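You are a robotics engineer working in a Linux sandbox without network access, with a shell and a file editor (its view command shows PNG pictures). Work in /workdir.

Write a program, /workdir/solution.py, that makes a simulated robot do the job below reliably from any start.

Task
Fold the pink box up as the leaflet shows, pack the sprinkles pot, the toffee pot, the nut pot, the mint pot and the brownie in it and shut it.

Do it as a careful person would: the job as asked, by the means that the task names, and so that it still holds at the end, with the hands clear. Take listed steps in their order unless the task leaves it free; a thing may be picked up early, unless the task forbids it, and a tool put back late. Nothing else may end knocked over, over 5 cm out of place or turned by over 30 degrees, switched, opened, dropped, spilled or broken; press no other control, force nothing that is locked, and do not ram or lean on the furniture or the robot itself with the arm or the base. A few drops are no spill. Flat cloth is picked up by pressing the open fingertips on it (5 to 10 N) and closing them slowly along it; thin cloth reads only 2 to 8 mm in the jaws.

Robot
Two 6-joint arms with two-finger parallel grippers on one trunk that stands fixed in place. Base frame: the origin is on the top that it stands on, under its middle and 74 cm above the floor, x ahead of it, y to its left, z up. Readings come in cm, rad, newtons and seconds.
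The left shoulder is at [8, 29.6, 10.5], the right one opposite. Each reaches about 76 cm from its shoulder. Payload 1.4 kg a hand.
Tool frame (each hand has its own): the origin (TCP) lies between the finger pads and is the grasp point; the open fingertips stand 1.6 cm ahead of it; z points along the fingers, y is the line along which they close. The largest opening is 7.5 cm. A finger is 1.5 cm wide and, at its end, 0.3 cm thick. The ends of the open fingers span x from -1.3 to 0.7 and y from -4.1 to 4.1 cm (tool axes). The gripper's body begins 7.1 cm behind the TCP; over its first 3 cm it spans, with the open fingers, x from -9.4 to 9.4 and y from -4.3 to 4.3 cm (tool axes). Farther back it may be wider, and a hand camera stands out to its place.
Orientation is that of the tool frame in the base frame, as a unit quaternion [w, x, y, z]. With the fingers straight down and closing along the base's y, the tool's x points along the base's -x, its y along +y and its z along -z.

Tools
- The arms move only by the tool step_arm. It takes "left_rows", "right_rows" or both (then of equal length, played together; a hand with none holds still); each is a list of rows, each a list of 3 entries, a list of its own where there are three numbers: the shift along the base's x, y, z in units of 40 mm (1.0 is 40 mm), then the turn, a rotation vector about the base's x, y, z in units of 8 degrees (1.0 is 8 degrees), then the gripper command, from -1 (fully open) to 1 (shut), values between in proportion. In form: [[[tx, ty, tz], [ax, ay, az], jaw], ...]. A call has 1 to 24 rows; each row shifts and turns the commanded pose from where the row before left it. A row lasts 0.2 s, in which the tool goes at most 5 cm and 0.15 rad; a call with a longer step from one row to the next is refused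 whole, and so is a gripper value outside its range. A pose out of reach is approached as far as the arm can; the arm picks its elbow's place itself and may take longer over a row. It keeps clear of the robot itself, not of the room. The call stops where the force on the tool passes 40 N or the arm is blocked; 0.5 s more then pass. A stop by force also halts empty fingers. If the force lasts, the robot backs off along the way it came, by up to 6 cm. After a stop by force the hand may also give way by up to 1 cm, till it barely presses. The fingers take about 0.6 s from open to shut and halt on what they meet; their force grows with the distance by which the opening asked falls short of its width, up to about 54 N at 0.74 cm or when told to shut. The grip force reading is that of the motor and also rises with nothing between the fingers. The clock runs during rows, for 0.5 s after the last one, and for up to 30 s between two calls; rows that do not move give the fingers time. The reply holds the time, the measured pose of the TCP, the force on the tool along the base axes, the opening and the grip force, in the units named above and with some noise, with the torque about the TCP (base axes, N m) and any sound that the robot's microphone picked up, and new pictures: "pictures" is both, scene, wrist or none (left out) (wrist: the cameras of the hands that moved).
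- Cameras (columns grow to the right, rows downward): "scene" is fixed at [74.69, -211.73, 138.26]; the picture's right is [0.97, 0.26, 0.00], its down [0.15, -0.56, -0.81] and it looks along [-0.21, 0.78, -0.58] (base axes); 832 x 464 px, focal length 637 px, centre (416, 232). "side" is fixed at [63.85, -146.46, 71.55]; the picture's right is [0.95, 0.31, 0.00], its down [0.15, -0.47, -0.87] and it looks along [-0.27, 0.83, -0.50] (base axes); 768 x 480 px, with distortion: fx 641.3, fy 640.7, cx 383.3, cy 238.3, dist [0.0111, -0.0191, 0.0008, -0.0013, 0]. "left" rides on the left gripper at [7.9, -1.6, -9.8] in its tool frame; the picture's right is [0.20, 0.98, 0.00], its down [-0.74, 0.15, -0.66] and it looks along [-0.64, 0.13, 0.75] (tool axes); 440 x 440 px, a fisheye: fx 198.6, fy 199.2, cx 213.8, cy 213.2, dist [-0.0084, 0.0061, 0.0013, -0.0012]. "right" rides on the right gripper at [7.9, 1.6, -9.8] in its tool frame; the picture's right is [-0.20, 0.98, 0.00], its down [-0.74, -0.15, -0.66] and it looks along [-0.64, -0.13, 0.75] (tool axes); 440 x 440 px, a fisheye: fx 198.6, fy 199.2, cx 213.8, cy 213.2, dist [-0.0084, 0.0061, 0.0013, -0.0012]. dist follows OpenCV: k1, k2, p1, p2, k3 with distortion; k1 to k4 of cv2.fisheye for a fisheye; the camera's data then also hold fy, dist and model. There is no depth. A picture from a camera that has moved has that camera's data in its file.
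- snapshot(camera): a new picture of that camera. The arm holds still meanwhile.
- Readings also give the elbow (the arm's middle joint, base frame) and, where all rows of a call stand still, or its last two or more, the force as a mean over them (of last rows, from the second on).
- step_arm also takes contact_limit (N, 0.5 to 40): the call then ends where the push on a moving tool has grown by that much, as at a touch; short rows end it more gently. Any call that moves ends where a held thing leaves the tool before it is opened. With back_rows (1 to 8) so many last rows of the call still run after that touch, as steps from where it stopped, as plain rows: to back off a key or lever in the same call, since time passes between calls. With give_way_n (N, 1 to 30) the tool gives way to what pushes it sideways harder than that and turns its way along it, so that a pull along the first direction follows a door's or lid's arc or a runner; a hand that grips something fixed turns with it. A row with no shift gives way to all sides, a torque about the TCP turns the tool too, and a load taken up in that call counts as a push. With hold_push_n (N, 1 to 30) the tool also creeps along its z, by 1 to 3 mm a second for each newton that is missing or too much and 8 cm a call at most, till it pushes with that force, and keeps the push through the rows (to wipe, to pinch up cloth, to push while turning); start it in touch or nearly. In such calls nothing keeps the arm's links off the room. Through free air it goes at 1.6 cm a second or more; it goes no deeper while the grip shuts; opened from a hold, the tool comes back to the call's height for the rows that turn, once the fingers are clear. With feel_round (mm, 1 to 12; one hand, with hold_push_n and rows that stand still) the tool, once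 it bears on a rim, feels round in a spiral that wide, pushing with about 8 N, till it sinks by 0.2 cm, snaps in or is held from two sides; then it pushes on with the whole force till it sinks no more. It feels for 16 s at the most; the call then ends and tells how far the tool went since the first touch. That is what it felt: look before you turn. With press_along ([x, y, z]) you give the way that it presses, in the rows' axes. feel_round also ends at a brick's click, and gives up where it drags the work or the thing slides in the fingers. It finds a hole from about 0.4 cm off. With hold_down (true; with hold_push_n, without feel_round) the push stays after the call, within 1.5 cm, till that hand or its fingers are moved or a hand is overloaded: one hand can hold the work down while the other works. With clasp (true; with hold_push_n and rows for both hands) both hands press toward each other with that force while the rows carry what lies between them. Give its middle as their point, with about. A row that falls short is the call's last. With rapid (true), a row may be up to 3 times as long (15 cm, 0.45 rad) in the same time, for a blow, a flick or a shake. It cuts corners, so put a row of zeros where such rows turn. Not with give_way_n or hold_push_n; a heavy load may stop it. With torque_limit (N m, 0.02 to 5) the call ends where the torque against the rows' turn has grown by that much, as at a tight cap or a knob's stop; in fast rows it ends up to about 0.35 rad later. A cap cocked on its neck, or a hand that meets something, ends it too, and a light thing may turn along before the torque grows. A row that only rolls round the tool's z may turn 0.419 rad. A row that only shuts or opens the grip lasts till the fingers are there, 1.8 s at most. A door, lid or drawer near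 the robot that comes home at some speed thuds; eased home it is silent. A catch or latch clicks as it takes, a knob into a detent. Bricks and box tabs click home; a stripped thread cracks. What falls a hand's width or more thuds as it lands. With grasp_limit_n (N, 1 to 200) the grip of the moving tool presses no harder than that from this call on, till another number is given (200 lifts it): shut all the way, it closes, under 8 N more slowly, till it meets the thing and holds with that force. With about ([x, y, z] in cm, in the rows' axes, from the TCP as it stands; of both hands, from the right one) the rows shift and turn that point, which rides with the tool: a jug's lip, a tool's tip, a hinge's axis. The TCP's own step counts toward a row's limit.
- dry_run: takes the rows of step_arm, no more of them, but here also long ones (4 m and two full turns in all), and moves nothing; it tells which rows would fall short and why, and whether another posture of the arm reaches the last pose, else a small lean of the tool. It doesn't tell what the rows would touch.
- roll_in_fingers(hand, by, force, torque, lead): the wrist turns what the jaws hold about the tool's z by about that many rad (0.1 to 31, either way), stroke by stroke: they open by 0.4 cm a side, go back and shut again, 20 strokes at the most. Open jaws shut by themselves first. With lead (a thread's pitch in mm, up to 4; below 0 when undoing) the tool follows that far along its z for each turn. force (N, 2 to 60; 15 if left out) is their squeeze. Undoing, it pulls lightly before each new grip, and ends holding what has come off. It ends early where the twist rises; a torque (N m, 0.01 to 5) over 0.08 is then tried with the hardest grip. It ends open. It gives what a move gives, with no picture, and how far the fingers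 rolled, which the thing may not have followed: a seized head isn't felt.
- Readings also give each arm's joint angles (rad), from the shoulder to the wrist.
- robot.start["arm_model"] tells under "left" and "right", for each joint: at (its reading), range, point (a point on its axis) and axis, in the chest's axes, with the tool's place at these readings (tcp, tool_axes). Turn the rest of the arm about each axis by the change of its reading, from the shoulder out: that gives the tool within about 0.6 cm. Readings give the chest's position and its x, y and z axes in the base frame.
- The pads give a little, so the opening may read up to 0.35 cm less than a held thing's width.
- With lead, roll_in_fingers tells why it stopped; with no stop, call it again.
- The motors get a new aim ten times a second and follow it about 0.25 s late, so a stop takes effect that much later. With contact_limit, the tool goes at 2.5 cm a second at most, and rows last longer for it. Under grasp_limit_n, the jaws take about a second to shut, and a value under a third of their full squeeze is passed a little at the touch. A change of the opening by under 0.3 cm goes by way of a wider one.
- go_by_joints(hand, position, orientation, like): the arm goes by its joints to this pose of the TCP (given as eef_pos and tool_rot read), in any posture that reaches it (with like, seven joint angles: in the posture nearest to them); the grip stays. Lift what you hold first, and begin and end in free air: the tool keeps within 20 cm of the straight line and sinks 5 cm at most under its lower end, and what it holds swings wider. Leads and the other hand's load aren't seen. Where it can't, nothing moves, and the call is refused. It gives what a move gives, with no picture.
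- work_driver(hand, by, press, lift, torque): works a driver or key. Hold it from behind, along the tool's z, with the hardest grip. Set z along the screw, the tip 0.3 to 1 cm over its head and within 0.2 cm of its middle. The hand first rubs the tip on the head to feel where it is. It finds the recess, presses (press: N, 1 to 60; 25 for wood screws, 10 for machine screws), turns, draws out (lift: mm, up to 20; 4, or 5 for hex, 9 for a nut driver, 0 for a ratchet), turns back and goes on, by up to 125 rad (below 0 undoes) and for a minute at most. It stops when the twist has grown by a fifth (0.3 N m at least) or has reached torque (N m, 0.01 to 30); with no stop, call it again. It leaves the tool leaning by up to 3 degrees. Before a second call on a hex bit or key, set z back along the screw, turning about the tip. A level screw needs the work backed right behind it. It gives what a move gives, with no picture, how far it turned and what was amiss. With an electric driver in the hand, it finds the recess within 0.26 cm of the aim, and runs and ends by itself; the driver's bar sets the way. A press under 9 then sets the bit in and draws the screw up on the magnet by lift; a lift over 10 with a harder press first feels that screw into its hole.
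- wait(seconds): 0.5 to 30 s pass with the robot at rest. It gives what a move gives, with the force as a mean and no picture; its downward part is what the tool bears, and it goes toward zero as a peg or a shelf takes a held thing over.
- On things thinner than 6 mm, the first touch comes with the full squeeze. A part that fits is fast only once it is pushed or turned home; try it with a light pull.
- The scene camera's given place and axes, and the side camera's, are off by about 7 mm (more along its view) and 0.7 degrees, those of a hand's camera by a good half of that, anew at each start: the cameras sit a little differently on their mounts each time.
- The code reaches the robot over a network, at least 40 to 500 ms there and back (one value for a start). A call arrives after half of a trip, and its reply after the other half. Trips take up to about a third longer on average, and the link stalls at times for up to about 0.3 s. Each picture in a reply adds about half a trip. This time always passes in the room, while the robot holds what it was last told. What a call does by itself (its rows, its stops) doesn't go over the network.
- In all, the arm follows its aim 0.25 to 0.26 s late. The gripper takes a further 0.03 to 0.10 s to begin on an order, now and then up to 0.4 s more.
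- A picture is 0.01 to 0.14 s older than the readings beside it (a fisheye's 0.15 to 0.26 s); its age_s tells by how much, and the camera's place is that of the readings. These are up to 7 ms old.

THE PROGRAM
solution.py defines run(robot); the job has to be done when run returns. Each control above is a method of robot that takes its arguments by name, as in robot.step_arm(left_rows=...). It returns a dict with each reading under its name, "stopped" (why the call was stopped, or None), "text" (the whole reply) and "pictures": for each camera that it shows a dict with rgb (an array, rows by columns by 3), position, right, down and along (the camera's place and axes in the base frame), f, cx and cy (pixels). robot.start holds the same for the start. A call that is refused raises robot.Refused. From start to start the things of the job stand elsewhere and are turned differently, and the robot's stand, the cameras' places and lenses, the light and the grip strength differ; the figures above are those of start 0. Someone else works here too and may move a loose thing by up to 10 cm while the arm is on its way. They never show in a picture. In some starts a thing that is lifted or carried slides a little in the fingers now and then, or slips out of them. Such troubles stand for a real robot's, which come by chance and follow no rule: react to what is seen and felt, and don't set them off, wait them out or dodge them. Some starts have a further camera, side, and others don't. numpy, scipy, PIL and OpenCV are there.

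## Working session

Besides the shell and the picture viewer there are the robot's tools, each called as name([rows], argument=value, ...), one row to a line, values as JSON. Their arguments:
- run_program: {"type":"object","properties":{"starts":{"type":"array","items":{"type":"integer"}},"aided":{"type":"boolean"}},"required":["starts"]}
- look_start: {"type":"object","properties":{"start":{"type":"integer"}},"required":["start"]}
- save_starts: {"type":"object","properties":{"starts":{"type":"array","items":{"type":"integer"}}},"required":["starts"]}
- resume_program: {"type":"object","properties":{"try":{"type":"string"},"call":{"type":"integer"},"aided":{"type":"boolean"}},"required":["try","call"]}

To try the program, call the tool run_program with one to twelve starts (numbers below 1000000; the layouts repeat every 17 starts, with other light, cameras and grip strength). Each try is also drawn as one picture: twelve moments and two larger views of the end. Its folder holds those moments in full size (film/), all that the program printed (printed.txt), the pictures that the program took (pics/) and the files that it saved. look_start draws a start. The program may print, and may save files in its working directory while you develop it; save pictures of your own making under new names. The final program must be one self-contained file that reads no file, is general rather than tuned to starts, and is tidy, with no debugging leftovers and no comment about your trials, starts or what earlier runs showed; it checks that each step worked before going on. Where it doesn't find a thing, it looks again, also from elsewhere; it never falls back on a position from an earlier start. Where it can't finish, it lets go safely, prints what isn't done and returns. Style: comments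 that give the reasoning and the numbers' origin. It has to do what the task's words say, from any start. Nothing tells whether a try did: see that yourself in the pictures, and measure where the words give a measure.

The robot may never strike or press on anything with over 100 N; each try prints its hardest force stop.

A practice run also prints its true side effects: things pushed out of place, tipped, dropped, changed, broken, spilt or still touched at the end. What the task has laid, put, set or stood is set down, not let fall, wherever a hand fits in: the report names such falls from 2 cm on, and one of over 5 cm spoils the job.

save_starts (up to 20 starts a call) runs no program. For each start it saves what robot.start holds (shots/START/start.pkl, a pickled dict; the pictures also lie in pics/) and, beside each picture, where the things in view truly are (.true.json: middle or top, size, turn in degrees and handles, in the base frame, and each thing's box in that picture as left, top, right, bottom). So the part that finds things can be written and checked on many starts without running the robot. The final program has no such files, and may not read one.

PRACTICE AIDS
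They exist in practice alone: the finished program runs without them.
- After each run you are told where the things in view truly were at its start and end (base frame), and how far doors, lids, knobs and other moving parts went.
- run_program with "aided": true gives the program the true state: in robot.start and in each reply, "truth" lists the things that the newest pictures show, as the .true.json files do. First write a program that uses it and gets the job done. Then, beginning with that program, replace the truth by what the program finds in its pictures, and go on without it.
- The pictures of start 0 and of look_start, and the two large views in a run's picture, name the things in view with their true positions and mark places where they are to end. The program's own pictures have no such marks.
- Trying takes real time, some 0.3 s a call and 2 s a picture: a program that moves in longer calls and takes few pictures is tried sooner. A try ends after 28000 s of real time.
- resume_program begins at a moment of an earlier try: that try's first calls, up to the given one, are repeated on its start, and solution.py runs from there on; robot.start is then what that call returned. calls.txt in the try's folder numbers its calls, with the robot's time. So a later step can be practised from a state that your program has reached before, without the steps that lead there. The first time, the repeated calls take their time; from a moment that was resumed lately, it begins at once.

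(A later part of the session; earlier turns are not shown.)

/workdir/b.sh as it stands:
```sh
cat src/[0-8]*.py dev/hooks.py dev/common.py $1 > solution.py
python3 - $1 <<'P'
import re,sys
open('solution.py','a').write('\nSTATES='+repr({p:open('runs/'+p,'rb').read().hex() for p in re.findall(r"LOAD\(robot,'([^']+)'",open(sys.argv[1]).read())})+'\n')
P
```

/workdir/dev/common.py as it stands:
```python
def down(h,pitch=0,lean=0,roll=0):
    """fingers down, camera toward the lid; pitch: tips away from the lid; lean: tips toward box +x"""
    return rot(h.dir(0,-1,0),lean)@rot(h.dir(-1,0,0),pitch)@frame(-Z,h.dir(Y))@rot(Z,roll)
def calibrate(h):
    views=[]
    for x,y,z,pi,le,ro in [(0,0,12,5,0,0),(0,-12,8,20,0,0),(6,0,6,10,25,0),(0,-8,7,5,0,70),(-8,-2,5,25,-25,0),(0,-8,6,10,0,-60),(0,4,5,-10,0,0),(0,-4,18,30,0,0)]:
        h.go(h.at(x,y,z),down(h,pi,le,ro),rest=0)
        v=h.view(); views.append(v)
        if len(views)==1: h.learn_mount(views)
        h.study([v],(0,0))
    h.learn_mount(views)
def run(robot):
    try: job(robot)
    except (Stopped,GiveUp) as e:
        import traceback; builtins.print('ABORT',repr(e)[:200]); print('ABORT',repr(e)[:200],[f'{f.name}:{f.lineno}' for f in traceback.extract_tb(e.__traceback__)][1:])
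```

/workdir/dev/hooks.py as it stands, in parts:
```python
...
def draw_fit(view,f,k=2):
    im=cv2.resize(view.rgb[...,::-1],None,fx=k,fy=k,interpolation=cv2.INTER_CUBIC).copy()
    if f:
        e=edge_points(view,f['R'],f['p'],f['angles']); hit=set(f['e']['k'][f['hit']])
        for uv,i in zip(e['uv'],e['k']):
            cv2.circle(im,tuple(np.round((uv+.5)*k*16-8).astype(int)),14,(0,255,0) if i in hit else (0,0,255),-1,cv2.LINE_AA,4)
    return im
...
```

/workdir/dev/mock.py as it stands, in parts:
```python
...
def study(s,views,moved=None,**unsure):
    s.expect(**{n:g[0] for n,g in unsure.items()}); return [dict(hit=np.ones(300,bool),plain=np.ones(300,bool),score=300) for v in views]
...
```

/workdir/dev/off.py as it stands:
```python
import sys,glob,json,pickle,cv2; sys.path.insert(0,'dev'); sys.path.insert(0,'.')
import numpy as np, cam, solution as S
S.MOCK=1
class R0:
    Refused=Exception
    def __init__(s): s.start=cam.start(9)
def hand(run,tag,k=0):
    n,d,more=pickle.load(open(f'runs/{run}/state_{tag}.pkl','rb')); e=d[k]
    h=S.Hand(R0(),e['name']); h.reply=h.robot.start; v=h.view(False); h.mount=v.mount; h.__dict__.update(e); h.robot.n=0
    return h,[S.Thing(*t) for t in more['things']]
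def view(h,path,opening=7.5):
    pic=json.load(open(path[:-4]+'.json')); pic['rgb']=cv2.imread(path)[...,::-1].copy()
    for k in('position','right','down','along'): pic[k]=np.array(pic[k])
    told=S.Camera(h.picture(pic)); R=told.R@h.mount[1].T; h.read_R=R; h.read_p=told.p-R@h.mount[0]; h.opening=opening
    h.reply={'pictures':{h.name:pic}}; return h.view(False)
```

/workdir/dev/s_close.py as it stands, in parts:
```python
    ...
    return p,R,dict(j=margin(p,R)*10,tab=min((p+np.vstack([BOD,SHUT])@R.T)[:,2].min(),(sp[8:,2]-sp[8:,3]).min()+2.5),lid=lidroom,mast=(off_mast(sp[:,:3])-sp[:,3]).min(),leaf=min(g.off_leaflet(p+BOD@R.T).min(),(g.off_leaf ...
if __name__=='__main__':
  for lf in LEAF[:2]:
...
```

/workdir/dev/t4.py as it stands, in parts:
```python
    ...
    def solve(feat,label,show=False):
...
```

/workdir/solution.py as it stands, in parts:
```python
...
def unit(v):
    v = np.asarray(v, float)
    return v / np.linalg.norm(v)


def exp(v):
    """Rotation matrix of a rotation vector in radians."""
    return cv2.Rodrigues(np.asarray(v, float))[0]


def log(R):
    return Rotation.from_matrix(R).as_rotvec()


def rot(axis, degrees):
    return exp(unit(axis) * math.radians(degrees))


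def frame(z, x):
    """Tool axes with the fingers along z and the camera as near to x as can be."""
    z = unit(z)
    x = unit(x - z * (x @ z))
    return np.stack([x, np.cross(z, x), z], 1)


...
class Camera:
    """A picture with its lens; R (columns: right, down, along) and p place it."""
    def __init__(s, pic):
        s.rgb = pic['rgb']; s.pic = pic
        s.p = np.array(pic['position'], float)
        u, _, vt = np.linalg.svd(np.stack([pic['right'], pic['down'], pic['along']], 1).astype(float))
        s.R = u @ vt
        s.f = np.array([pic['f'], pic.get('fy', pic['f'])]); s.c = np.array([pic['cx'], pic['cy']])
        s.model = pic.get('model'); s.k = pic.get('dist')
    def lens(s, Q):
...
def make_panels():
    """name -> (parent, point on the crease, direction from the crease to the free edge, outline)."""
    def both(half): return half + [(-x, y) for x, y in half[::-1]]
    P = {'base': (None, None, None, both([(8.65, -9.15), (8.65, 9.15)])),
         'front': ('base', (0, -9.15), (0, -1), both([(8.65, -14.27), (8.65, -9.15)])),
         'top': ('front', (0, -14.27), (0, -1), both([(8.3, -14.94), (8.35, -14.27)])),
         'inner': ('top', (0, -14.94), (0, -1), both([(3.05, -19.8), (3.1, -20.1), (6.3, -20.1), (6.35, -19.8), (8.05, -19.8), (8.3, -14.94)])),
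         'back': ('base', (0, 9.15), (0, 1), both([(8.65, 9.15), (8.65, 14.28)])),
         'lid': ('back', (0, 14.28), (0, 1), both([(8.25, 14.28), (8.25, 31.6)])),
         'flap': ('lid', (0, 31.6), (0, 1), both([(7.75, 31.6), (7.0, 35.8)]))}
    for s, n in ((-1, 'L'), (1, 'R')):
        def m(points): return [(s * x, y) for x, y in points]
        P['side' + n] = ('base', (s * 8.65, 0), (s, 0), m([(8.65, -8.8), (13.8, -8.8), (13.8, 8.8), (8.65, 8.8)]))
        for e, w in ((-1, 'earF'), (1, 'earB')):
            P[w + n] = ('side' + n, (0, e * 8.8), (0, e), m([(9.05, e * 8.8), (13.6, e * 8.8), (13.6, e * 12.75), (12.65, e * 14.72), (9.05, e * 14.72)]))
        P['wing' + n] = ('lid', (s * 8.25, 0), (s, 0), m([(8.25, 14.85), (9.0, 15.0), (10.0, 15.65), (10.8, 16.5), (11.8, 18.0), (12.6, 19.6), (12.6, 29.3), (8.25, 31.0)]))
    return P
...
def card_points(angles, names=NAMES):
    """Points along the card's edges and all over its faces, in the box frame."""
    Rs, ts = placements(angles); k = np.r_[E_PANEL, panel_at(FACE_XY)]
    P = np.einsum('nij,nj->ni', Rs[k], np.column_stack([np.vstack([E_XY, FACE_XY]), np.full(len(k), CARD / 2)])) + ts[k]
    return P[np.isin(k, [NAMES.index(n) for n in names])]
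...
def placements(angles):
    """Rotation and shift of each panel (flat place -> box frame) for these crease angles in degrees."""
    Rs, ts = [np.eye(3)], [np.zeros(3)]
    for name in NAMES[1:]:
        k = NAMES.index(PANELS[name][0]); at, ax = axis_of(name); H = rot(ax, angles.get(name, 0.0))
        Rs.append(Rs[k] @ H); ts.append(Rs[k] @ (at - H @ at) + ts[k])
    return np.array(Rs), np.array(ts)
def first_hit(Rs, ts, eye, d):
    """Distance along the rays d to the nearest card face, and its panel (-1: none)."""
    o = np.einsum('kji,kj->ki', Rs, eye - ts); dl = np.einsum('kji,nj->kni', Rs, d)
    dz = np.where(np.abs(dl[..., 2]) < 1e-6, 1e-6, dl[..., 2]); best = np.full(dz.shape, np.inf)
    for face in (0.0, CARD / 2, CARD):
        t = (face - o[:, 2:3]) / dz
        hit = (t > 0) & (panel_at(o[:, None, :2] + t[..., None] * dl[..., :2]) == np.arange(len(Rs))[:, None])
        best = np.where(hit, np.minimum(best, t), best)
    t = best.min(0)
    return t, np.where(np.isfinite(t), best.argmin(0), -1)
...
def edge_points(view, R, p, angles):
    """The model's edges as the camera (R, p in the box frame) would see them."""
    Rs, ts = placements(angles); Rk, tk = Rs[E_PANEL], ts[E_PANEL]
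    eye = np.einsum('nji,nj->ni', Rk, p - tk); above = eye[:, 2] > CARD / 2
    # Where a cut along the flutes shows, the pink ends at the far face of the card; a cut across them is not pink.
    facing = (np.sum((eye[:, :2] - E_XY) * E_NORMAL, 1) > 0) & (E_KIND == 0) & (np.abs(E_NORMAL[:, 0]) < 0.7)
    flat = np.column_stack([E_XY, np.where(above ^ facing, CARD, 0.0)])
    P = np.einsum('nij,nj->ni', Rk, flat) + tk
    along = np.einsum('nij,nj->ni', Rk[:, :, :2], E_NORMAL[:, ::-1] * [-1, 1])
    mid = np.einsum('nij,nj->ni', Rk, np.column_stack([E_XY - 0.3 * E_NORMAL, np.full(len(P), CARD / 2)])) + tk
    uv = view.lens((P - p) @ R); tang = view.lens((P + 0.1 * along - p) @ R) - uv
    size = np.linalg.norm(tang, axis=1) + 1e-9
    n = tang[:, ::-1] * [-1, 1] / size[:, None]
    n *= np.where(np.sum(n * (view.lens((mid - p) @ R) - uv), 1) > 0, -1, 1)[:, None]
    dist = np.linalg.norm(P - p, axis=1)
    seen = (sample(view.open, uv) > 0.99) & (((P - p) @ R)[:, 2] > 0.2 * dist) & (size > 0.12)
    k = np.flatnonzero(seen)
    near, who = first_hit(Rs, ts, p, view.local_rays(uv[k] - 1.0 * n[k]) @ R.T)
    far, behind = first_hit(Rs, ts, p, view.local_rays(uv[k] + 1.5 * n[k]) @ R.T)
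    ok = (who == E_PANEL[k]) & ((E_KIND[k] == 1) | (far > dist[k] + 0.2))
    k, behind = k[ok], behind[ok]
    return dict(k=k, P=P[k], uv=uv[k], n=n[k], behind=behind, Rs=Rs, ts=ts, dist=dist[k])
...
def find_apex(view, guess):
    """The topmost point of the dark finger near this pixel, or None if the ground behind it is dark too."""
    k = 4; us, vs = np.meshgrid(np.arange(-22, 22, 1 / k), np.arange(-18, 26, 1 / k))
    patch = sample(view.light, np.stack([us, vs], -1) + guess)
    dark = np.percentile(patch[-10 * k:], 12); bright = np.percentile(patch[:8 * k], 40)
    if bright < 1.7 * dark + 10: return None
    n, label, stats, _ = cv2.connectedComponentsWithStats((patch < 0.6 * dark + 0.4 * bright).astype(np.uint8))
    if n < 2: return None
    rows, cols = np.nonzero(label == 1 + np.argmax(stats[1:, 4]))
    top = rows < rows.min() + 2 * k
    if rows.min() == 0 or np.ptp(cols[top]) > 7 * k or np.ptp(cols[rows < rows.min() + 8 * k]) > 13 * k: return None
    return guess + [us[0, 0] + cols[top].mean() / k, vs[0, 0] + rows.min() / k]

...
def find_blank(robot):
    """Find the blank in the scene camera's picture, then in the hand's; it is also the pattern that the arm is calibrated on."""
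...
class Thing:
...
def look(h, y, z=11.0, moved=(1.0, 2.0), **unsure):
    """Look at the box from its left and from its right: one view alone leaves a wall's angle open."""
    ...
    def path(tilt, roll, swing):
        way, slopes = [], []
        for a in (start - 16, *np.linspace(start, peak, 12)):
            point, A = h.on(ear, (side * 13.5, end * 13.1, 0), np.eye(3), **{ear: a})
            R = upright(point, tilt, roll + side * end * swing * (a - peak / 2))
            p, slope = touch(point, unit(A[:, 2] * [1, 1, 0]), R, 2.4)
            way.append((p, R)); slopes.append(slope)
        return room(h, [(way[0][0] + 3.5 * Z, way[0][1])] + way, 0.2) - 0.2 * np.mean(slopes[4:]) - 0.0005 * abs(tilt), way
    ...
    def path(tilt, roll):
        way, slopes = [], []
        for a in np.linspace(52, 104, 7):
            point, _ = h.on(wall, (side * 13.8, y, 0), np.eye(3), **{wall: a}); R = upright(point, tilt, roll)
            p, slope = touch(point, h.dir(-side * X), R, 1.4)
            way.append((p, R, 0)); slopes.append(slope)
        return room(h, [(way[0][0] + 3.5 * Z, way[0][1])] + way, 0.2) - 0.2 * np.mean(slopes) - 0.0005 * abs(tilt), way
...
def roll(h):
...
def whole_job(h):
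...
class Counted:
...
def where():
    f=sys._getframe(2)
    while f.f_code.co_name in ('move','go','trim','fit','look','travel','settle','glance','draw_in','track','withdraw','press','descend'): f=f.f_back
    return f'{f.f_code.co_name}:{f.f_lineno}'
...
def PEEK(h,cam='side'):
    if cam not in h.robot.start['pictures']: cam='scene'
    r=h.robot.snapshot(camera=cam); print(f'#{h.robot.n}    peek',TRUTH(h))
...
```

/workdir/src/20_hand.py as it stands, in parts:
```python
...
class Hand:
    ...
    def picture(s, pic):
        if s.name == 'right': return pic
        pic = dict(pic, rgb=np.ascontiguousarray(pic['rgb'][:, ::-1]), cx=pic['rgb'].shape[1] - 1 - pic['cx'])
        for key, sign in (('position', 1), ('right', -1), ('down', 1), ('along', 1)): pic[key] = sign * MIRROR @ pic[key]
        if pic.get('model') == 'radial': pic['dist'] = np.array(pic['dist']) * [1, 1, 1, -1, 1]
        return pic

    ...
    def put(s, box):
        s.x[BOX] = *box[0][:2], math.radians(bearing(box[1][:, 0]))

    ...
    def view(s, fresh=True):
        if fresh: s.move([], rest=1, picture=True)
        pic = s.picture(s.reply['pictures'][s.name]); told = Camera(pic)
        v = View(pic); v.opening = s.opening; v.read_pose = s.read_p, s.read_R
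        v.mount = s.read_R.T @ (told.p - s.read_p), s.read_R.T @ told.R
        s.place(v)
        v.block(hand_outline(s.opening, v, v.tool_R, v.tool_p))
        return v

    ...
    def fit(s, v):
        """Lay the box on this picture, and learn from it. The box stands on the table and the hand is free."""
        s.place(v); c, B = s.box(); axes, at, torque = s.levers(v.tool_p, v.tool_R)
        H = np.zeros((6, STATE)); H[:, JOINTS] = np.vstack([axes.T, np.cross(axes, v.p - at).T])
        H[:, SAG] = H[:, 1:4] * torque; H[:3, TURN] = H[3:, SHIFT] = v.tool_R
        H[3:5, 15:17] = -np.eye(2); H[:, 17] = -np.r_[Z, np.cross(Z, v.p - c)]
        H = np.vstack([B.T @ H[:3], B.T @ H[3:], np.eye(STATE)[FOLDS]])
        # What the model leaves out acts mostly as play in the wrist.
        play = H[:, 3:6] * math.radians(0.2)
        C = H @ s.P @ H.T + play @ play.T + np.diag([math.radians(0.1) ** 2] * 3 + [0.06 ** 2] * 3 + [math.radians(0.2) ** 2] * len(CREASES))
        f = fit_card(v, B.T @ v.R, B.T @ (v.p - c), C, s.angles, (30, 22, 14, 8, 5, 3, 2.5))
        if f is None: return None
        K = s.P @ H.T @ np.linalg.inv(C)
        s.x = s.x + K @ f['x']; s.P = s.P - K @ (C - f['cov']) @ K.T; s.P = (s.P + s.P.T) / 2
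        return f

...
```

```bash
cd /workdir && cp -r src src_0640 && cat > src/10_vision.py <<'EOF'


# ---------------------------------------------------------------- cameras
class Camera:
    """A picture with its lens; R (columns: right, down, along) and p place it."""

    def __init__(s, pic):
        s.rgb = pic['rgb']
        s.p = np.array(pic['position'], float)
        u, _, vt = np.linalg.svd(np.stack([pic['right'], pic['down'], pic['along']], 1).astype(float))
        s.R = u @ vt
        s.f = np.array([pic['f'], pic.get('fy', pic['f'])])
        s.c = np.array([pic['cx'], pic['cy']])
        s.model, s.k = pic.get('model'), pic.get('dist')

    def lens(s, Q):
        """Pixels of points in the camera's axes, by OpenCV's models. These are cut off far outside the picture, where they fold back."""
        x, y, z = np.moveaxis(Q, -1, 0)
        if s.model == 'fisheye':
            r = np.hypot(x, y) + 1e-9
            angle = np.arctan2(r, z)
            scale = angle / r * np.polyval([*s.k[::-1], 1], np.minimum(angle ** 2, 2.0))
            a, b = x * scale, y * scale
        else:
            a, b = x / np.maximum(z, 1e-3), y / np.maximum(z, 1e-3)
            if s.model == 'radial':
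                k1, k2, p1, p2, k3 = s.k
                r2 = np.minimum(a * a + b * b, 1.5)
                scale = np.polyval([k3, k2, k1, 1], r2)
                a, b = (a * scale + 2 * p1 * a * b + p2 * (r2 + 2 * a * a),
                        b * scale + 2 * p2 * a * b + p1 * (r2 + 2 * b * b))
        return np.stack([a, b], -1) * s.f + s.c

    def project(s, P):
        return s.lens((np.asarray(P, float) - s.p) @ s.R)

    def local_rays(s, uv):
        """The directions, in the fisheye's axes, in which these pixels look."""
        want = (np.asarray(uv, float) - s.c) / s.f
        ab = want.copy()
        for _ in range(6):
            angle = np.linalg.norm(ab, axis=-1, keepdims=True) + 1e-9
            Q = np.concatenate([ab / angle * np.sin(angle), np.cos(angle)], -1)
            ab += want - (s.lens(Q) - s.c) / s.f
        return Q


class View(Camera):
    """A picture's brightness and colours, and the part of it that is open to the scene."""

    def __init__(s, pic):
        super().__init__(pic)
        im = s.rgb.astype(np.float32)
        s.light = cv2.GaussianBlur(im.mean(2), (0, 0), 0.7)
        s.pink = cv2.GaussianBlur(im[..., 0] + im[..., 2] - 2 * im[..., 1], (0, 0), 0.8)
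        # Colour ratios do not change with the light's strength.
        r, g, b = np.moveaxis(np.log(cv2.GaussianBlur(im, (0, 0), 1.2) + 6), 2, 0)
        s.rose, s.yellow = r + b - 2 * g, r + g - 2 * b
        s.open = np.zeros(s.light.shape, np.float32)
        s.open[2:-2, 2:-2] = 1
        if s.model == 'fisheye':
            # The fisheye's picture is a disc.
            s.open *= cv2.circle(np.zeros_like(s.open), tuple(np.round(s.c).astype(int)), 214, 1, -1)

    def block(s, polygons):
        for polygon in polygons:
            cv2.fillPoly(s.open, [np.round(polygon).astype(np.int32)], 0)


def sample(image, uv):
    """The image's values at any array of pixels; cv2.remap wants them in short rows."""
    shape, uv = np.shape(uv)[:-1], np.asarray(uv, np.float32).reshape(-1, 2)
    rows = np.vstack([uv, np.zeros((-len(uv) % 256, 2), np.float32)]).reshape(-1, 256, 2)
    values = cv2.remap(image, rows[..., 0], rows[..., 1], cv2.INTER_LINEAR, borderMode=cv2.BORDER_REPLICATE)
    return values.reshape(256 * len(rows), -1)[:len(uv)].reshape(shape + image.shape[2:])


def hand_outline(view, grow=0.45):
    """Picture polygons that the hand itself covers: each finger, by its sections (z, x from and to, thickness), and the body."""
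    sections = ((1.6 + grow, -1.3, 0.7, 0.3), (-1, -2.8, 1.0, 1.2), (-4, -5, 1.4, 2.2), (-7, -6, 1.8, 3.2))
    finger = np.array([(x, view.opening / 2 + y, z) for z, x0, x1, thick in sections
                       for x in (x0 - grow, x1 + grow) for y in (-grow, thick + grow)])
    fingers = [view.project(finger * [1, side, 1] @ view.tool_R.T + view.tool_p) for side in (-1, 1)]
    body = np.array([(-104, 72), (121, 62), (121, 137), (86, 227), (-44, 227), (-104, 132)]) + view.c
    return [cv2.convexHull(uv.astype(np.float32))[:, 0] for uv in fingers] + [body]


# The corner of a fingertip that stands highest in the hand camera's picture: tool axes, y from the pad.
APEX = np.array([0.6, 0.15, 1.6])


def find_apex(view, guess):
    """The topmost point of the dark finger near this pixel, or None if the ground behind it is dark too."""
    k = 4
    us, vs = np.meshgrid(np.arange(-22, 22, 1 / k), np.arange(-18, 26, 1 / k))
    patch = sample(view.light, np.stack([us, vs], -1) + guess)
    dark, bright = np.percentile(patch[-10 * k:], 12), np.percentile(patch[:8 * k], 40)
    n, label, stats, _ = cv2.connectedComponentsWithStats((patch < 0.6 * dark + 0.4 * bright).astype(np.uint8))
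    if bright < 1.7 * dark + 10 or n < 2:
        return None
    rows, cols = np.nonzero(label == 1 + np.argmax(stats[1:, 4]))
    top = rows < rows.min() + 2 * k
    # A fingertip is narrow; anything wider has merged with a shadow.
    if rows.min() == 0 or np.ptp(cols[top]) > 7 * k or np.ptp(cols[rows < rows.min() + 8 * k]) > 13 * k:
        return None
    return guess + [us[0, 0] + cols[top].mean() / k, vs[0, 0] + rows.min() / k]


# ---------------------------------------------------------------- the box's model
# Box frame: origin on the table under the middle of the base, +y toward the lid, z up.
# All sizes are measured in the hand camera's pictures of the flat blank.
CARD = 0.3


def make_panels():
    """name -> (parent, point on the crease, direction from the crease to the free edge, outline)."""
    def both(*half):
        return [*half, *[(-x, y) for x, y in half[::-1]]]

    panels = {
        'base': (None, None, None, both((8.65, -9.15), (8.65, 9.15))),
        'front': ('base', (0, -9.15), (0, -1), both((8.65, -14.27), (8.65, -9.15))),
        'top': ('front', (0, -14.27), (0, -1), both((8.3, -14.94), (8.35, -14.27))),
        'inner': ('top', (0, -14.94), (0, -1),
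                  both((3.05, -19.8), (3.1, -20.1), (6.3, -20.1), (6.35, -19.8), (8.05, -19.8), (8.3, -14.94))),
        'back': ('base', (0, 9.15), (0, 1), both((8.65, 9.15), (8.65, 14.28))),
        'lid': ('back', (0, 14.28), (0, 1), both((8.25, 14.28), (8.25, 31.6))),
        'flap': ('lid', (0, 31.6), (0, 1), both((7.75, 31.6), (7.0, 35.8)))}
    wall = np.array([(8.65, -8.8), (13.8, -8.8), (13.8, 8.8), (8.65, 8.8)])
    ear = np.array([(9.05, 8.8), (13.6, 8.8), (13.6, 12.75), (12.65, 14.72), (9.05, 14.72)])
    wing = np.array([(8.25, 14.85), (9.0, 15.0), (10.0, 15.65), (10.8, 16.5), (11.8, 18.0), (12.6, 19.6), (12.6, 29.3), (8.25, 31.0)])
    for side, n in ((-1, 'L'), (1, 'R')):
        panels['side' + n] = 'base', (side * 8.65, 0), (side, 0), wall * [side, 1]
        panels['earF' + n] = 'side' + n, (0, -8.8), (0, -1), ear * [side, -1]
        panels['earB' + n] = 'side' + n, (0, 8.8), (0, 1), ear * [side, 1]
        panels['wing' + n] = 'lid', (side * 8.25, 0), (side, 0), wing * [side, 1]
    return panels


PANELS = make_panels()
NAMES = list(PANELS)
CREASES = NAMES[1:]
SLOTS = [[(side * 2.92, -8.73), (side * 6.53, -8.73), (side * 6.53, -8.28), (side * 2.92, -8.28)] for side in (-1, 1)]
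# A map of the flat blank, of so many cells a cm and from this corner on, tells which panel lies where.
GRID, CORNER = 20, np.array([-15.0, -21.0])


def make_map():
    ids = np.full((58 * GRID, 30 * GRID), -1, np.int16)
    for i, polygon in [(i, PANELS[n][3]) for i, n in enumerate(NAMES)] + [(-1, slot) for slot in SLOTS]:
        cv2.fillPoly(ids, [np.round((np.array(polygon) - CORNER) * GRID).astype(np.int32)], i)
    return ids


ID_MAP = make_map()


def panel_at(xy):
    ij = np.round(np.clip((np.asarray(xy) - CORNER) * GRID, 0, np.array(ID_MAP.shape[::-1]) - 1)).astype(int)
    return ID_MAP[ij[..., 1], ij[..., 0]]


# An edge is a cut, or a crease: that shows as a dark line across card, or as the outline of a fold.
CUT, LINE, FOLD = range(3)


def make_edges(step=0.45):
    """Points along every outline: panel, place, outward normal and kind."""
    edges = []
    for i, polygon, sense in [(i, PANELS[n][3], 1) for i, n in enumerate(NAMES)] + [(0, slot, -1) for slot in SLOTS]:
        corners = np.array(polygon, float)
        nexts = np.roll(corners, -1, 0)
        sense *= np.sign(np.sum(corners[:, 0] * nexts[:, 1] - corners[:, 1] * nexts[:, 0]))
        for a, b in zip(corners, nexts):
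            if np.linalg.norm(b - a) < 0.4:
                continue
            normal, count = sense * unit([b[1] - a[1], a[0] - b[0]]), max(1, int(np.linalg.norm(b - a) / step))
            for q in a + np.outer((np.arange(count) + 0.5) / count, b - a):
                j = panel_at(q + 0.1 * normal)
                edges.append([i, *q, *normal, CUT if j < 0 else FOLD])
                # The two creases of the front wall's top lie too close together to be told apart as lines.
                if j >= 0 and PANELS[NAMES[j]][0] == NAMES[i] and 'top' not in (NAMES[i], NAMES[j]):
                    edges.append([i, *q, *normal, LINE])
    edges = np.array(edges)
    return edges[:, 0].astype(int), edges[:, 1:3], edges[:, 3:5], edges[:, 5].astype(int)


E_PANEL, E_XY, E_NORMAL, E_KIND = make_edges()
FACE_XY = np.mgrid[-14:15:1.0, -20:36:1.0].reshape(2, -1).T + 0.01
FACE_XY = FACE_XY[panel_at(FACE_XY) >= 0]


def axis_of(name):
    """A point on this panel's crease, and the crease's direction, on the flat blank."""
    _, at, out, _ = PANELS[name]
    return np.array([*at, CARD / 2]), np.array([out[1], -out[0], 0.0])


def descendants(name):
    """The numbers of this panel and of all that hang on it."""
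    family = [name]
    for n in NAMES:
        if PANELS[n][0] in family:
            family.append(n)
    return [NAMES.index(n) for n in family]


def placements(angles):
    """Rotation and shift of each panel (flat place -> box frame) for these crease angles in degrees."""
    Rs, ts = [np.eye(3)], [np.zeros(3)]
    for name in CREASES:
        k, (at, axis) = NAMES.index(PANELS[name][0]), axis_of(name)
        H = rot(axis, angles.get(name, 0.0))
        Rs.append(Rs[k] @ H)
        ts.append(Rs[k] @ (at - H @ at) + ts[k])
    return np.array(Rs), np.array(ts)


def folded(Rs, ts, panel, xy, z=CARD / 2):
    """Where points of the flat blank get to with their panels."""
    return np.einsum('nij,nj->ni', Rs[panel], np.column_stack([xy, np.broadcast_to(z, len(xy))])) + ts[panel]


def card_points(angles, names=NAMES):
    """Points along these panels' edges and all over their faces, in the box frame."""
    panel = np.r_[E_PANEL, panel_at(FACE_XY)]
    return folded(*placements(angles), panel, np.vstack([E_XY, FACE_XY]))[np.isin(panel, [NAMES.index(n) for n in names])]


# ---------------------------------------------------------------- laying the model on a picture
def first_hit(Rs, ts, eye, rays):
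    """Distance along the rays to the nearest card face, and its panel (-1: none)."""
    origin, d = np.einsum('kji,kj->ki', Rs, eye - ts), np.einsum('kji,nj->kni', Rs, rays)
    dz = np.where(np.abs(d[..., 2]) < 1e-6, 1e-6, d[..., 2])
    nearest = np.full(dz.shape, np.inf)
    for face in (0.0, CARD / 2, CARD):
        t = (face - origin[:, 2:3]) / dz
        hit = (t > 0) & (panel_at(origin[:, None, :2] + t[..., None] * d[..., :2]) == np.arange(len(Rs))[:, None])
        nearest = np.where(hit, np.minimum(nearest, t), nearest)
    return nearest.min(0), np.where(np.isfinite(nearest.min(0)), nearest.argmin(0), -1)


def edge_points(view, R, p, angles):
    """The model's edges that the camera (R, p in the box frame) would see. Plain ones have no card behind them."""
    def pixels(points):
        return view.lens((points - p) @ R)

    Rs, ts = placements(angles)
    eye = np.einsum('nji,nj->ni', Rs[E_PANEL], p - ts[E_PANEL])
    # Where a cut along the flutes shows, the pink ends at the far face of the card; a cut across them is not pink.
    facing = (np.sum((eye[:, :2] - E_XY) * E_NORMAL, 1) > 0) & (E_KIND == CUT) & (np.abs(E_NORMAL[:, 0]) < 0.7)
    z = np.where(E_KIND == FOLD, CARD / 2, CARD * ((eye[:, 2] > CARD / 2) ^ facing))
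    P = folded(Rs, ts, E_PANEL, E_XY, z)
    uv, distance = pixels(P), np.linalg.norm(P - p, axis=1)
    tangent = pixels(folded(Rs, ts, E_PANEL, E_XY + 0.1 * E_NORMAL[:, ::-1] * [-1, 1], z)) - uv
    size = np.linalg.norm(tangent, axis=1) + 1e-9
    n = tangent[:, ::-1] * [-1, 1] / size[:, None]
    n *= np.where(np.sum(n * (pixels(folded(Rs, ts, E_PANEL, E_XY - 0.3 * E_NORMAL)) - uv), 1) > 0, -1, 1)[:, None]
    # A fold's outline lies half the card's thickness outside its axis.
    rim = uv + n * np.where(E_KIND == FOLD, CARD / 2 * view.f[0] / distance, 0)[:, None]
    k = np.flatnonzero((sample(view.open, rim) > 0.99) & (((P - p) @ R)[:, 2] > 0.2 * distance) & (size > 0.12))
    _, within = first_hit(Rs, ts, p, view.local_rays(uv[k] - 1.0 * n[k]) @ R.T)
    far, behind = first_hit(Rs, ts, p, view.local_rays(rim[k] + 1.5 * n[k]) @ R.T)
    shows = (within == E_PANEL[k]) & np.choose(E_KIND[k], [far > distance[k] + 0.2, behind >= 0, behind < 0])
    k = k[shows]
    return dict(k=k, P=P[k], uv=rim[k], n=n[k], plain=behind[shows] < 0, Rs=Rs, ts=ts)


def search(view, edges, reach):
    """How many pixels along each normal, within this reach, the best edge in the picture lies, and its weight."""
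    fine, plain, line = reach < 6, edges['plain'], E_KIND[edges['k']] == LINE
    step = 0.5 if fine else 1.0
    offsets, pad = np.arange(-reach - 3, reach + 3 + 1e-6, step), round(3 / step)
    uv = edges['uv'][:, None] + offsets[None, :, None] * edges['n'][:, None]

    def profile(image):
        values = sample(image, uv)
        return lambda d: values[:, pad + round(d / step):len(offsets) - pad + round(d / step)]

    pink, light, free = profile(view.pink), profile(view.light), profile(view.open)
    # Scores are in units of a clear edge: the pink falls by half, a line is 6 % darker, two faces differ by 8 %.
    level = light(-2) + 8
    on_card = pink(-2) / level > 0.18
    score = (pink(-1) - pink(1)) / np.maximum(pink(-3), 15) * on_card * (pink(3) < 0.7 * pink(-3)) / 0.5 * plain[:, None]
    if fine:
        shade = np.where(line[:, None], (light(-3) + light(3) - 2 * light(0)) / 0.12, np.abs(light(-1) - light(1)) / 0.08)
        score[~plain] = (shade / level * on_card * (pink(2) / (light(2) + 8) > 0.18))[~plain]
    score *= np.minimum(free(-2), free(2)) > 0.99
    # Of clear edges the nearest; then up to its peak, and between the samples by a parabola.
    offsets, row = offsets[pad:-pad], np.arange(len(score))
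    i = np.clip(np.argmax(np.minimum(score, 1.5) * (1 - 0.3 * (offsets / reach) ** 2) + 0.01 * score, 1), 1, len(offsets) - 2)
    for _ in range(3):
        i = np.clip(i + (score[row, i + 1] > score[row, i]) - (score[row, i - 1] > score[row, i]), 1, len(offsets) - 2)
    a, b, c = score[row, i - 1], score[row, i], score[row, i + 1]
    good = (b > 0.4) & (b >= a) & (b >= c)
    return offsets[i] + step * 0.5 * (a - c) / np.minimum(a - 2 * b + c, -1e-6) * good, good * np.minimum(b, 1) * np.where(plain, 1, 0.6)


def fit_card(view, R, p, angles, cov):
    """The change of camera pose (box frame) and crease angles that lays the model on the picture; cov is their spread beforehand."""
    x, prior = np.zeros(len(cov)), np.linalg.inv(cov)
    for reach in (30, 22, 14, 8, 5, 3, 2.5):
        e = edge_points(view, R, p, angles)
        if len(e['k']) < 8:
            return None
        d, w = search(view, e, reach)
        # G: pixels across the edge for a cm in space; J: the same for each unknown.
        Q = (e['P'] - p) @ R
        G = np.stack([np.sum((view.lens(Q + 0.01 * a) - view.lens(Q)) * e['n'], 1) / 0.01 for a in np.eye(3)], 1) @ R.T
        columns = [np.cross(G, e['P'] - p), -G]
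        for name in CREASES:
            k, (at, axis) = NAMES.index(name), axis_of(name)
            swing = np.cross(e['Rs'][k] @ axis, e['P'] - e['Rs'][k] @ at - e['ts'][k])
            columns.append((np.sum(G * swing, 1) * np.isin(E_PANEL[e['k']], descendants(name)))[:, None])
        J, dx, noise = np.hstack(columns), np.zeros(len(x)), max(reach / 8, 0.5)
        # Ever narrower weights shed the false edges.
        for wide in (6, 3, 2, 1.5, 1.2, 1.2):
            W = w / (1 + ((d - J @ dx) / (noise * wide)) ** 2) ** 2 / (2 * noise) ** 2
            A = J.T @ (J * W[:, None]) + prior
            dx = np.linalg.solve(A, J.T @ (W * d) - prior @ x)
        x, R, p = x + dx, exp(dx[:3]) @ R, p + dx[3:6]
        angles = {name: angles[name] + math.degrees(a) for name, a in zip(CREASES, dx[6:])}
    hit = (w > 0) & (np.abs(d - J @ dx) < 1.2)
    # An outline against the table nearly always shows; a crease or an edge against other card often does not.
    score = np.where(e['plain'], np.where(hit, 1.0, -1.0), np.where(hit, 0.6, -0.25)).sum()
    return dict(x=x, cov=np.linalg.inv(A), hit=hit, plain=e['plain'], score=score, R=R, p=p, angles=angles, e=e)
EOF
python3 - <<'EOF'
import sys; sys.path.insert(0,'dev'); from ed import sub
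sub('src/20_hand.py',("v.block(hand_outline(s.opening, v, v.tool_R, v.tool_p))","v.block(hand_outline(v))"),
 ("fit_card(v, B.T @ v.R, B.T @ (v.p - c), C, s.angles, (30, 22, 14, 8, 5, 3, 2.5))","fit_card(v, B.T @ v.R, B.T @ (v.p - c), s.angles, C)"))
EOF
cat > dev/full.py <<'EOF'
def job(robot):
    h=find_blank(Counted(robot)); whole_job(h); PEEK(h,'scene')
EOF
cp solution.py dev/old_solution.py; sh b.sh dev/full.py; grep -n "on_plane\|\.rays(\|\.pic\b" src/*.py; grep -n -E "saved|stock|  fit" runs/076_start37/log.txt | sed -n 28,44p | cut -c1-230; ls runs/076_start37/pics | tail -70 | grep png | tr '\n' ' '; sed -n 1,5p runs/076_start37/calls.txt
```

```text
292:=== saved roll at call 290
299:#299    fit l 155/227+277/355 132/138+252/354 100/104+201/294 A=1.8 box[22.9 23.7] 134.9  | T: BOX[23.2,-24.2,0.2] 45 tilt0 earBL=94 earBR=90 earFL=95 earFR=95 sideL=71 sideR=72
306:#305    fit r 80/99+75/146 A=1.5 box[ 24.3 -24.1] 44.6 sideR=74~1.2 | T: BOX[23.5,-24.5,0.2] 44 tilt0 earBL=94 earBR=90 earFL=95 earFR=95 front=17 sideR=70
431:#384    fit r 65/74+171/243 12/16+75/157 A=1.8 box[ 23.8 -24.3] 46.5  | T: BOX[22.9,-24.7,0.2] 46 tilt0 earBL=93 earBR=89 earFL=90 earFR=90 front=90 inner=101 sideL=89 sideR=89 top=78
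432:=== saved tray at call 384
442:#395    fit r 34/34+114/254 50/57+162/262 A=1.8 box[ 37.2 -39.1] 44.5  | T: BOX[36.5,-39.4,0.2] 45 tilt0 earBL=93 earBR=89 earFL=90 earFR=90 front=90 inner=101 sideL=89 sideR=89 top=78
454:#409    fit r 103/133+212/257 112/141+214/257 A=1.8 box[ 47.9 -63.3] 48.2 back=16~0.5 lid=0~0.7 | T: BOX[46.9,-63.9,0.2] 48 tilt0 back=16 earBL=93 earBR=88 sideR=89
455:=== saved far at call 409
472:#426    fit r 107/132+193/231 112/121+130/234 A=1.8 box[ 47.5 -62.5] 47.8 flap=68~0.5 back=15~0.5 lid=-3~0.8 | T: BOX[46.5,-62.9,0.2] 48 tilt0 back=14 earBL=93 earBR=88 flap=64 lid=-2 sideL=90
492:#448    fit r 95/112+167/214 72/86+209/242 A=1.9 box[ 47.7 -62.2] 48.4 flap=88~0.6 back=14~0.4 | T: BOX[46.5,-62.9,0.2] 48 tilt0 back=14 earBL=93 earBR=88 flap=83 lid=-2 sideL=90
507:#464    fit r 38/60+206/255 101/109+97/202 A=1.8 box[ 47.8 -63.4] 48.4 wingL=67~1.3 back=13~0.6 lid=-1~0.8 | T: BOX[46.5,-64.0,0.2] 48 tilt0 back=14 earBL=93 earBR=88 flap=83 lid=-2 sideR=89 wingL=66
522:#480    fit r 45/78+172/216 39/67+110/207 A=1.5 box[ 49.8 -63.9] 48.2 wingR=72~1.3 back=11~0.6 lid=-1~0.8 | T: BOX[48.8,-64.0,0.2] 48 tilt0 back=13 earBL=93 earBR=88 flap=82 lid=-2 sideL=90 wingL=66 wingR=71
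542:#501    fit r 57/72+151/207 45/67+164/238 A=1.8 box[ 50.  -63.6] 48.4 wingL=90~0.8 back=12~0.5 | T: BOX[49.0,-63.9,0.2] 48 tilt0 back=14 earBL=93 earBR=88 flap=82 lid=-2 sideL=90 wingL=89 wingR=71
562:#522    fit r 36/61+172/225 41/57+179/230 A=1.9 box[ 50.  -63.8] 48.2 wingR=91~0.7 back=12~0.5 | T: BOX[49.0,-64.0,0.2] 48 tilt0 back=14 earBL=93 earBR=88 flap=82 lid=-2 sideL=89 wingL=89 wingR=90
563:=== saved edges at call 522
568:#528    fit r 14/18+89/193 18/18+89/217 A=1.5 box[ 49.7 -63.7] 48.4  | T: BOX[49.0,-64.0,0.2] 48 tilt0 earBL=93 earBR=88 earFL=90 earFR=90 front=90 inner=101 sideL=89 sideR=89 top=78
654:#601r take_stock:1429 t=1313 box[-0.14  0.21 12.27] err[-0.14  0.22  0.26] r[ 0.3 -0.7 -0.4] F[-1.  5. -1.] o=7.47/7.50 g=0.0  
527_side.png 532_right.png 536_right.png 551_side.png 554_right.png 557_right.png 573_side.png 576_right.png 579_right.png 583_right.png 585_right.png 587_right.png 602_right.png 616_right.png 631_right.png 646_right.png 662_right.png 664_right.png 673_right.png 676_right.png 678_right.png 681_right.png 684_right.png 699_right.png 713_right.png 714_side.png 719_right.png 722_right.png 723_scene.png 725_right.png 728_right.png 729_scene.png 731_right.png 734_right.png 735_scene.png 1 4.6 s step_arm
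2 5.6 s step_arm
3 7.8 s step_arm
4 8.7 s step_arm
5 13.0 s step_arm
```

```bash
cd /workdir && grep -E "saved|stock|  fit|peek" runs/076_start37/log.txt | sed -n '/saved edges/,$p' | head -16 | cut -c1-200; cat > dev/t17.py <<'EOF'
import sys; sys.path.insert(0,'dev')
from off import *
import importlib.util
spec=importlib.util.spec_from_file_location('old','dev/old_solution.py'); O=importlib.util.module_from_spec(spec); spec.loader.exec_module(O); O.MOCK=1
import off
def test(run,tag,pics,box=None,moved=(1.5,3),**unsure):
    for mod in (O,S):
        off.S=mod; h,_=hand(run,tag)
        if box: h.put(box)
        vs=[view(h,f'runs/{run}/pics/{p}_right.png') for p in pics]; f=h.study(vs,moved,**unsure)
    cv2.imwrite('tmp.png',np.hstack([S.draw_fit(v,g,1.6) for v,g in zip(vs,f)]))
if __name__=='__main__':
    test('076_start37','packed',sys.argv[1:],S.CLOSE)
EOF
ls runs/076_start37/pics | grep right.png | tail -22 | tr '\n' ' '
```

```text
=== saved edges at call 522
#528    fit r 14/18+89/193 18/18+89/217 A=1.5 box[ 49.7 -63.7] 48.4  | T: BOX[49.0,-64.0,0.2] 48 tilt0 earBL=93 earBR=88 earFL=90 earFR=90 front=90 inner=101 sideL=89 sideR=89 top=78
#601r take_stock:1429 t=1313 box[-0.14  0.21 12.27] err[-0.14  0.22  0.26] r[ 0.3 -0.7 -0.4] F[-1.  5. -1.] o=7.47/7.50 g=0.0  
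#603r take_stock:1429 t=1320 box[-0.27 -0.05 12.38] err[-0.27 -0.04  0.37] r[-0.5  1.   0.6] F[-0.  2. -0.] o=7.47/7.50 g=0.0  
#604    fit r 17/18+87/210 18/18+88/233 A=1.5 box[ 49.8 -63.7] 49.2  | T: BOX[48.9,-64.1,0.2] 49 tilt0 earBL=94 earBR=88 earFL=90 earFR=90 front=90 inner=101 sideL=91 sideR=89 top=78
   stock [('pot', array([-4.09, -4.08]), np.float32(0.98)), ('pot', array([3.71, 4.97]), np.float32(0.98)), ('brownie', array([-0.36,  0.53]), np.float32(0.98)), ('pot', array([ 3.98, -4.9 ]), np.floa
=== saved packed at call 604
#616    fit r 14/32+150/253 16/45+91/244 A=1.3 box[ 32.4 -36.7] 33.3  | T: BOX[31.6,-37.2,0.2] 33 tilt0 back=15 earBL=94 earBR=88 earFL=90 front=90 inner=101 sideL=89 sideR=89 top=78
#617r take_stock:1429 t=1355 box[-0.18 -0.04 12.24] err[-0.19 -0.03  0.24] r[-0.5 -0.1 -0.3] F[-2.  2. -1.] o=7.48/7.50 g=0.0  
#620r take_stock:1429 t=1365 box[-0.39 -0.03 12.03] err[-0.4  -0.01  0.03] r[-0.1  0.3  0.6] F[ 1. -1.  2.] o=7.48/7.50 g=0.1  
#621    fit r 18/25+97/223 2/16+50/213 A=1.0 box[ 31.2 -35. ] 32.4  | T: BOX[31.6,-37.2,0.2] 33 tilt0 earBL=94 earBR=88 earFL=90 earFR=90 front=90 inner=101 sideL=89 sideR=89 top=78
   stock [('pot', array([-3.94, -6.38]), np.float32(0.98)), ('brownie', array([-0.22, -1.69]), np.float32(0.98)), ('pot', array([3.83, 2.83]), np.float32(0.98)), ('pot', array([ 4.29, -7.05]), np.floa
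#653    peek BOX[19.9,-36.1,3.1] -36 tilt17 back=3 earBR=24 earFL=90 earFR=90 front=90 inner=101 sideR=88 top=78
#656r take_stock:1429 t=1448 box[-0.16  0.17 12.07] err[-0.18  0.17  0.07] r[ 0.7 -0.1 -0.7] F[ 1. -1. -0.] o=7.45/7.50 g=0.0  
#659r take_stock:1429 t=1458 box[-0.25  0.06 12.15] err[-0.26  0.07  0.15] r[ 0.3 -0.1  0.7] F[-1.  1. -1.] o=7.45/7.50 g=0.1  
#660    fit r 0/48+32/244 0/24+17/236 A=0.2 box[ 31.5 -35.3] 32.6  | T: BOX[19.9,-36.1,3.1] -35 tilt17 back=3 earBL=76 earBR=24 earFR=90 front=90 inner=101 sideL=89 sideR=88 top=78
583_right.png 585_right.png 587_right.png 602_right.png 616_right.png 631_right.png 646_right.png 662_right.png 664_right.png 673_right.png 676_right.png 678_right.png 681_right.png 684_right.png 699_right.png 713_right.png 719_right.png 722_right.png 725_right.png 728_right.png 731_right.png 734_right.png 
```

```bash
cd /workdir && cat > dev/t18.py <<'EOF'
import sys; sys.path.insert(0,'dev')
from t17 import *
for mod in (O,S):
    off.S=mod; h,_=hand('076_start37','packed'); h.put(mod.CLOSE)
    for pics,m in (((673,676),(1.5,3)),((678,681),(1,2))):
        vs=[view(h,f'runs/076_start37/pics/{p}_right.png') for p in pics]; f=h.study(vs,m)
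cv2.imwrite('tmp.png',np.hstack([S.draw_fit(v,g,1.6) for v,g in zip(vs,f)]))
EOF
python3 dev/t18.py
```

```text
#0    fit r 14/32+148/250 16/46+90/244 A=1.3 box[ 32.4 -36.7] 33.3  | T: Traceback (most recent call last):
  File "/workdir/dev/t18.py", line 6, in <module>
    vs=[view(h,f'runs/076_start37/pics/{p}_right.png') for p in pics]; f=h.study(vs,m)
                                                                         ~~~~~~~^^^^^^
  File "/workdir/dev/old_solution.py", line 708, in study
    FIT(s, views, fits, unsure)
    ~~~^^^^^^^^^^^^^^^^^^^^^^^^
  File "/workdir/dev/old_solution.py", line 1692, in FIT
    if type(h.robot.robot).__name__!='Mock': cv2.imwrite(f'fit{h.robot.n:03d}.jpg',np.hstack([draw_fit(v,f,1.4) for v,f in zip(views,fits)]))
            ^^^^^^^^^^^^^
AttributeError: 'R0' object has no attribute 'robot'
```

View /workdir/tmp.png

```text
The path /workdir/tmp.png does not exist. Please provide a valid path.
```

```bash
cd /workdir && sed -i 's/    Refused=Exception/    Refused=Exception; robot=type("Mock",(),{})()/' dev/off.py && python3 dev/t18.py
```

```text
#0    fit r 14/32+148/250 16/46+90/244 A=1.3 box[ 32.4 -36.7] 33.3  | T: 
#0    fit r 15/24+98/222 2/16+51/208 A=1.1 box[ 31.1 -34.8] 32.4  | T: 
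#0    fit r 42/68+146/248 133/178+74/209 A=1.3 box[ 32.5 -36.7] 32.8  | T: 
#0    fit r 48/84+98/210 37/45+126/235 A=1.4 box[ 32.5 -36.8] 32.8  | T: 
```

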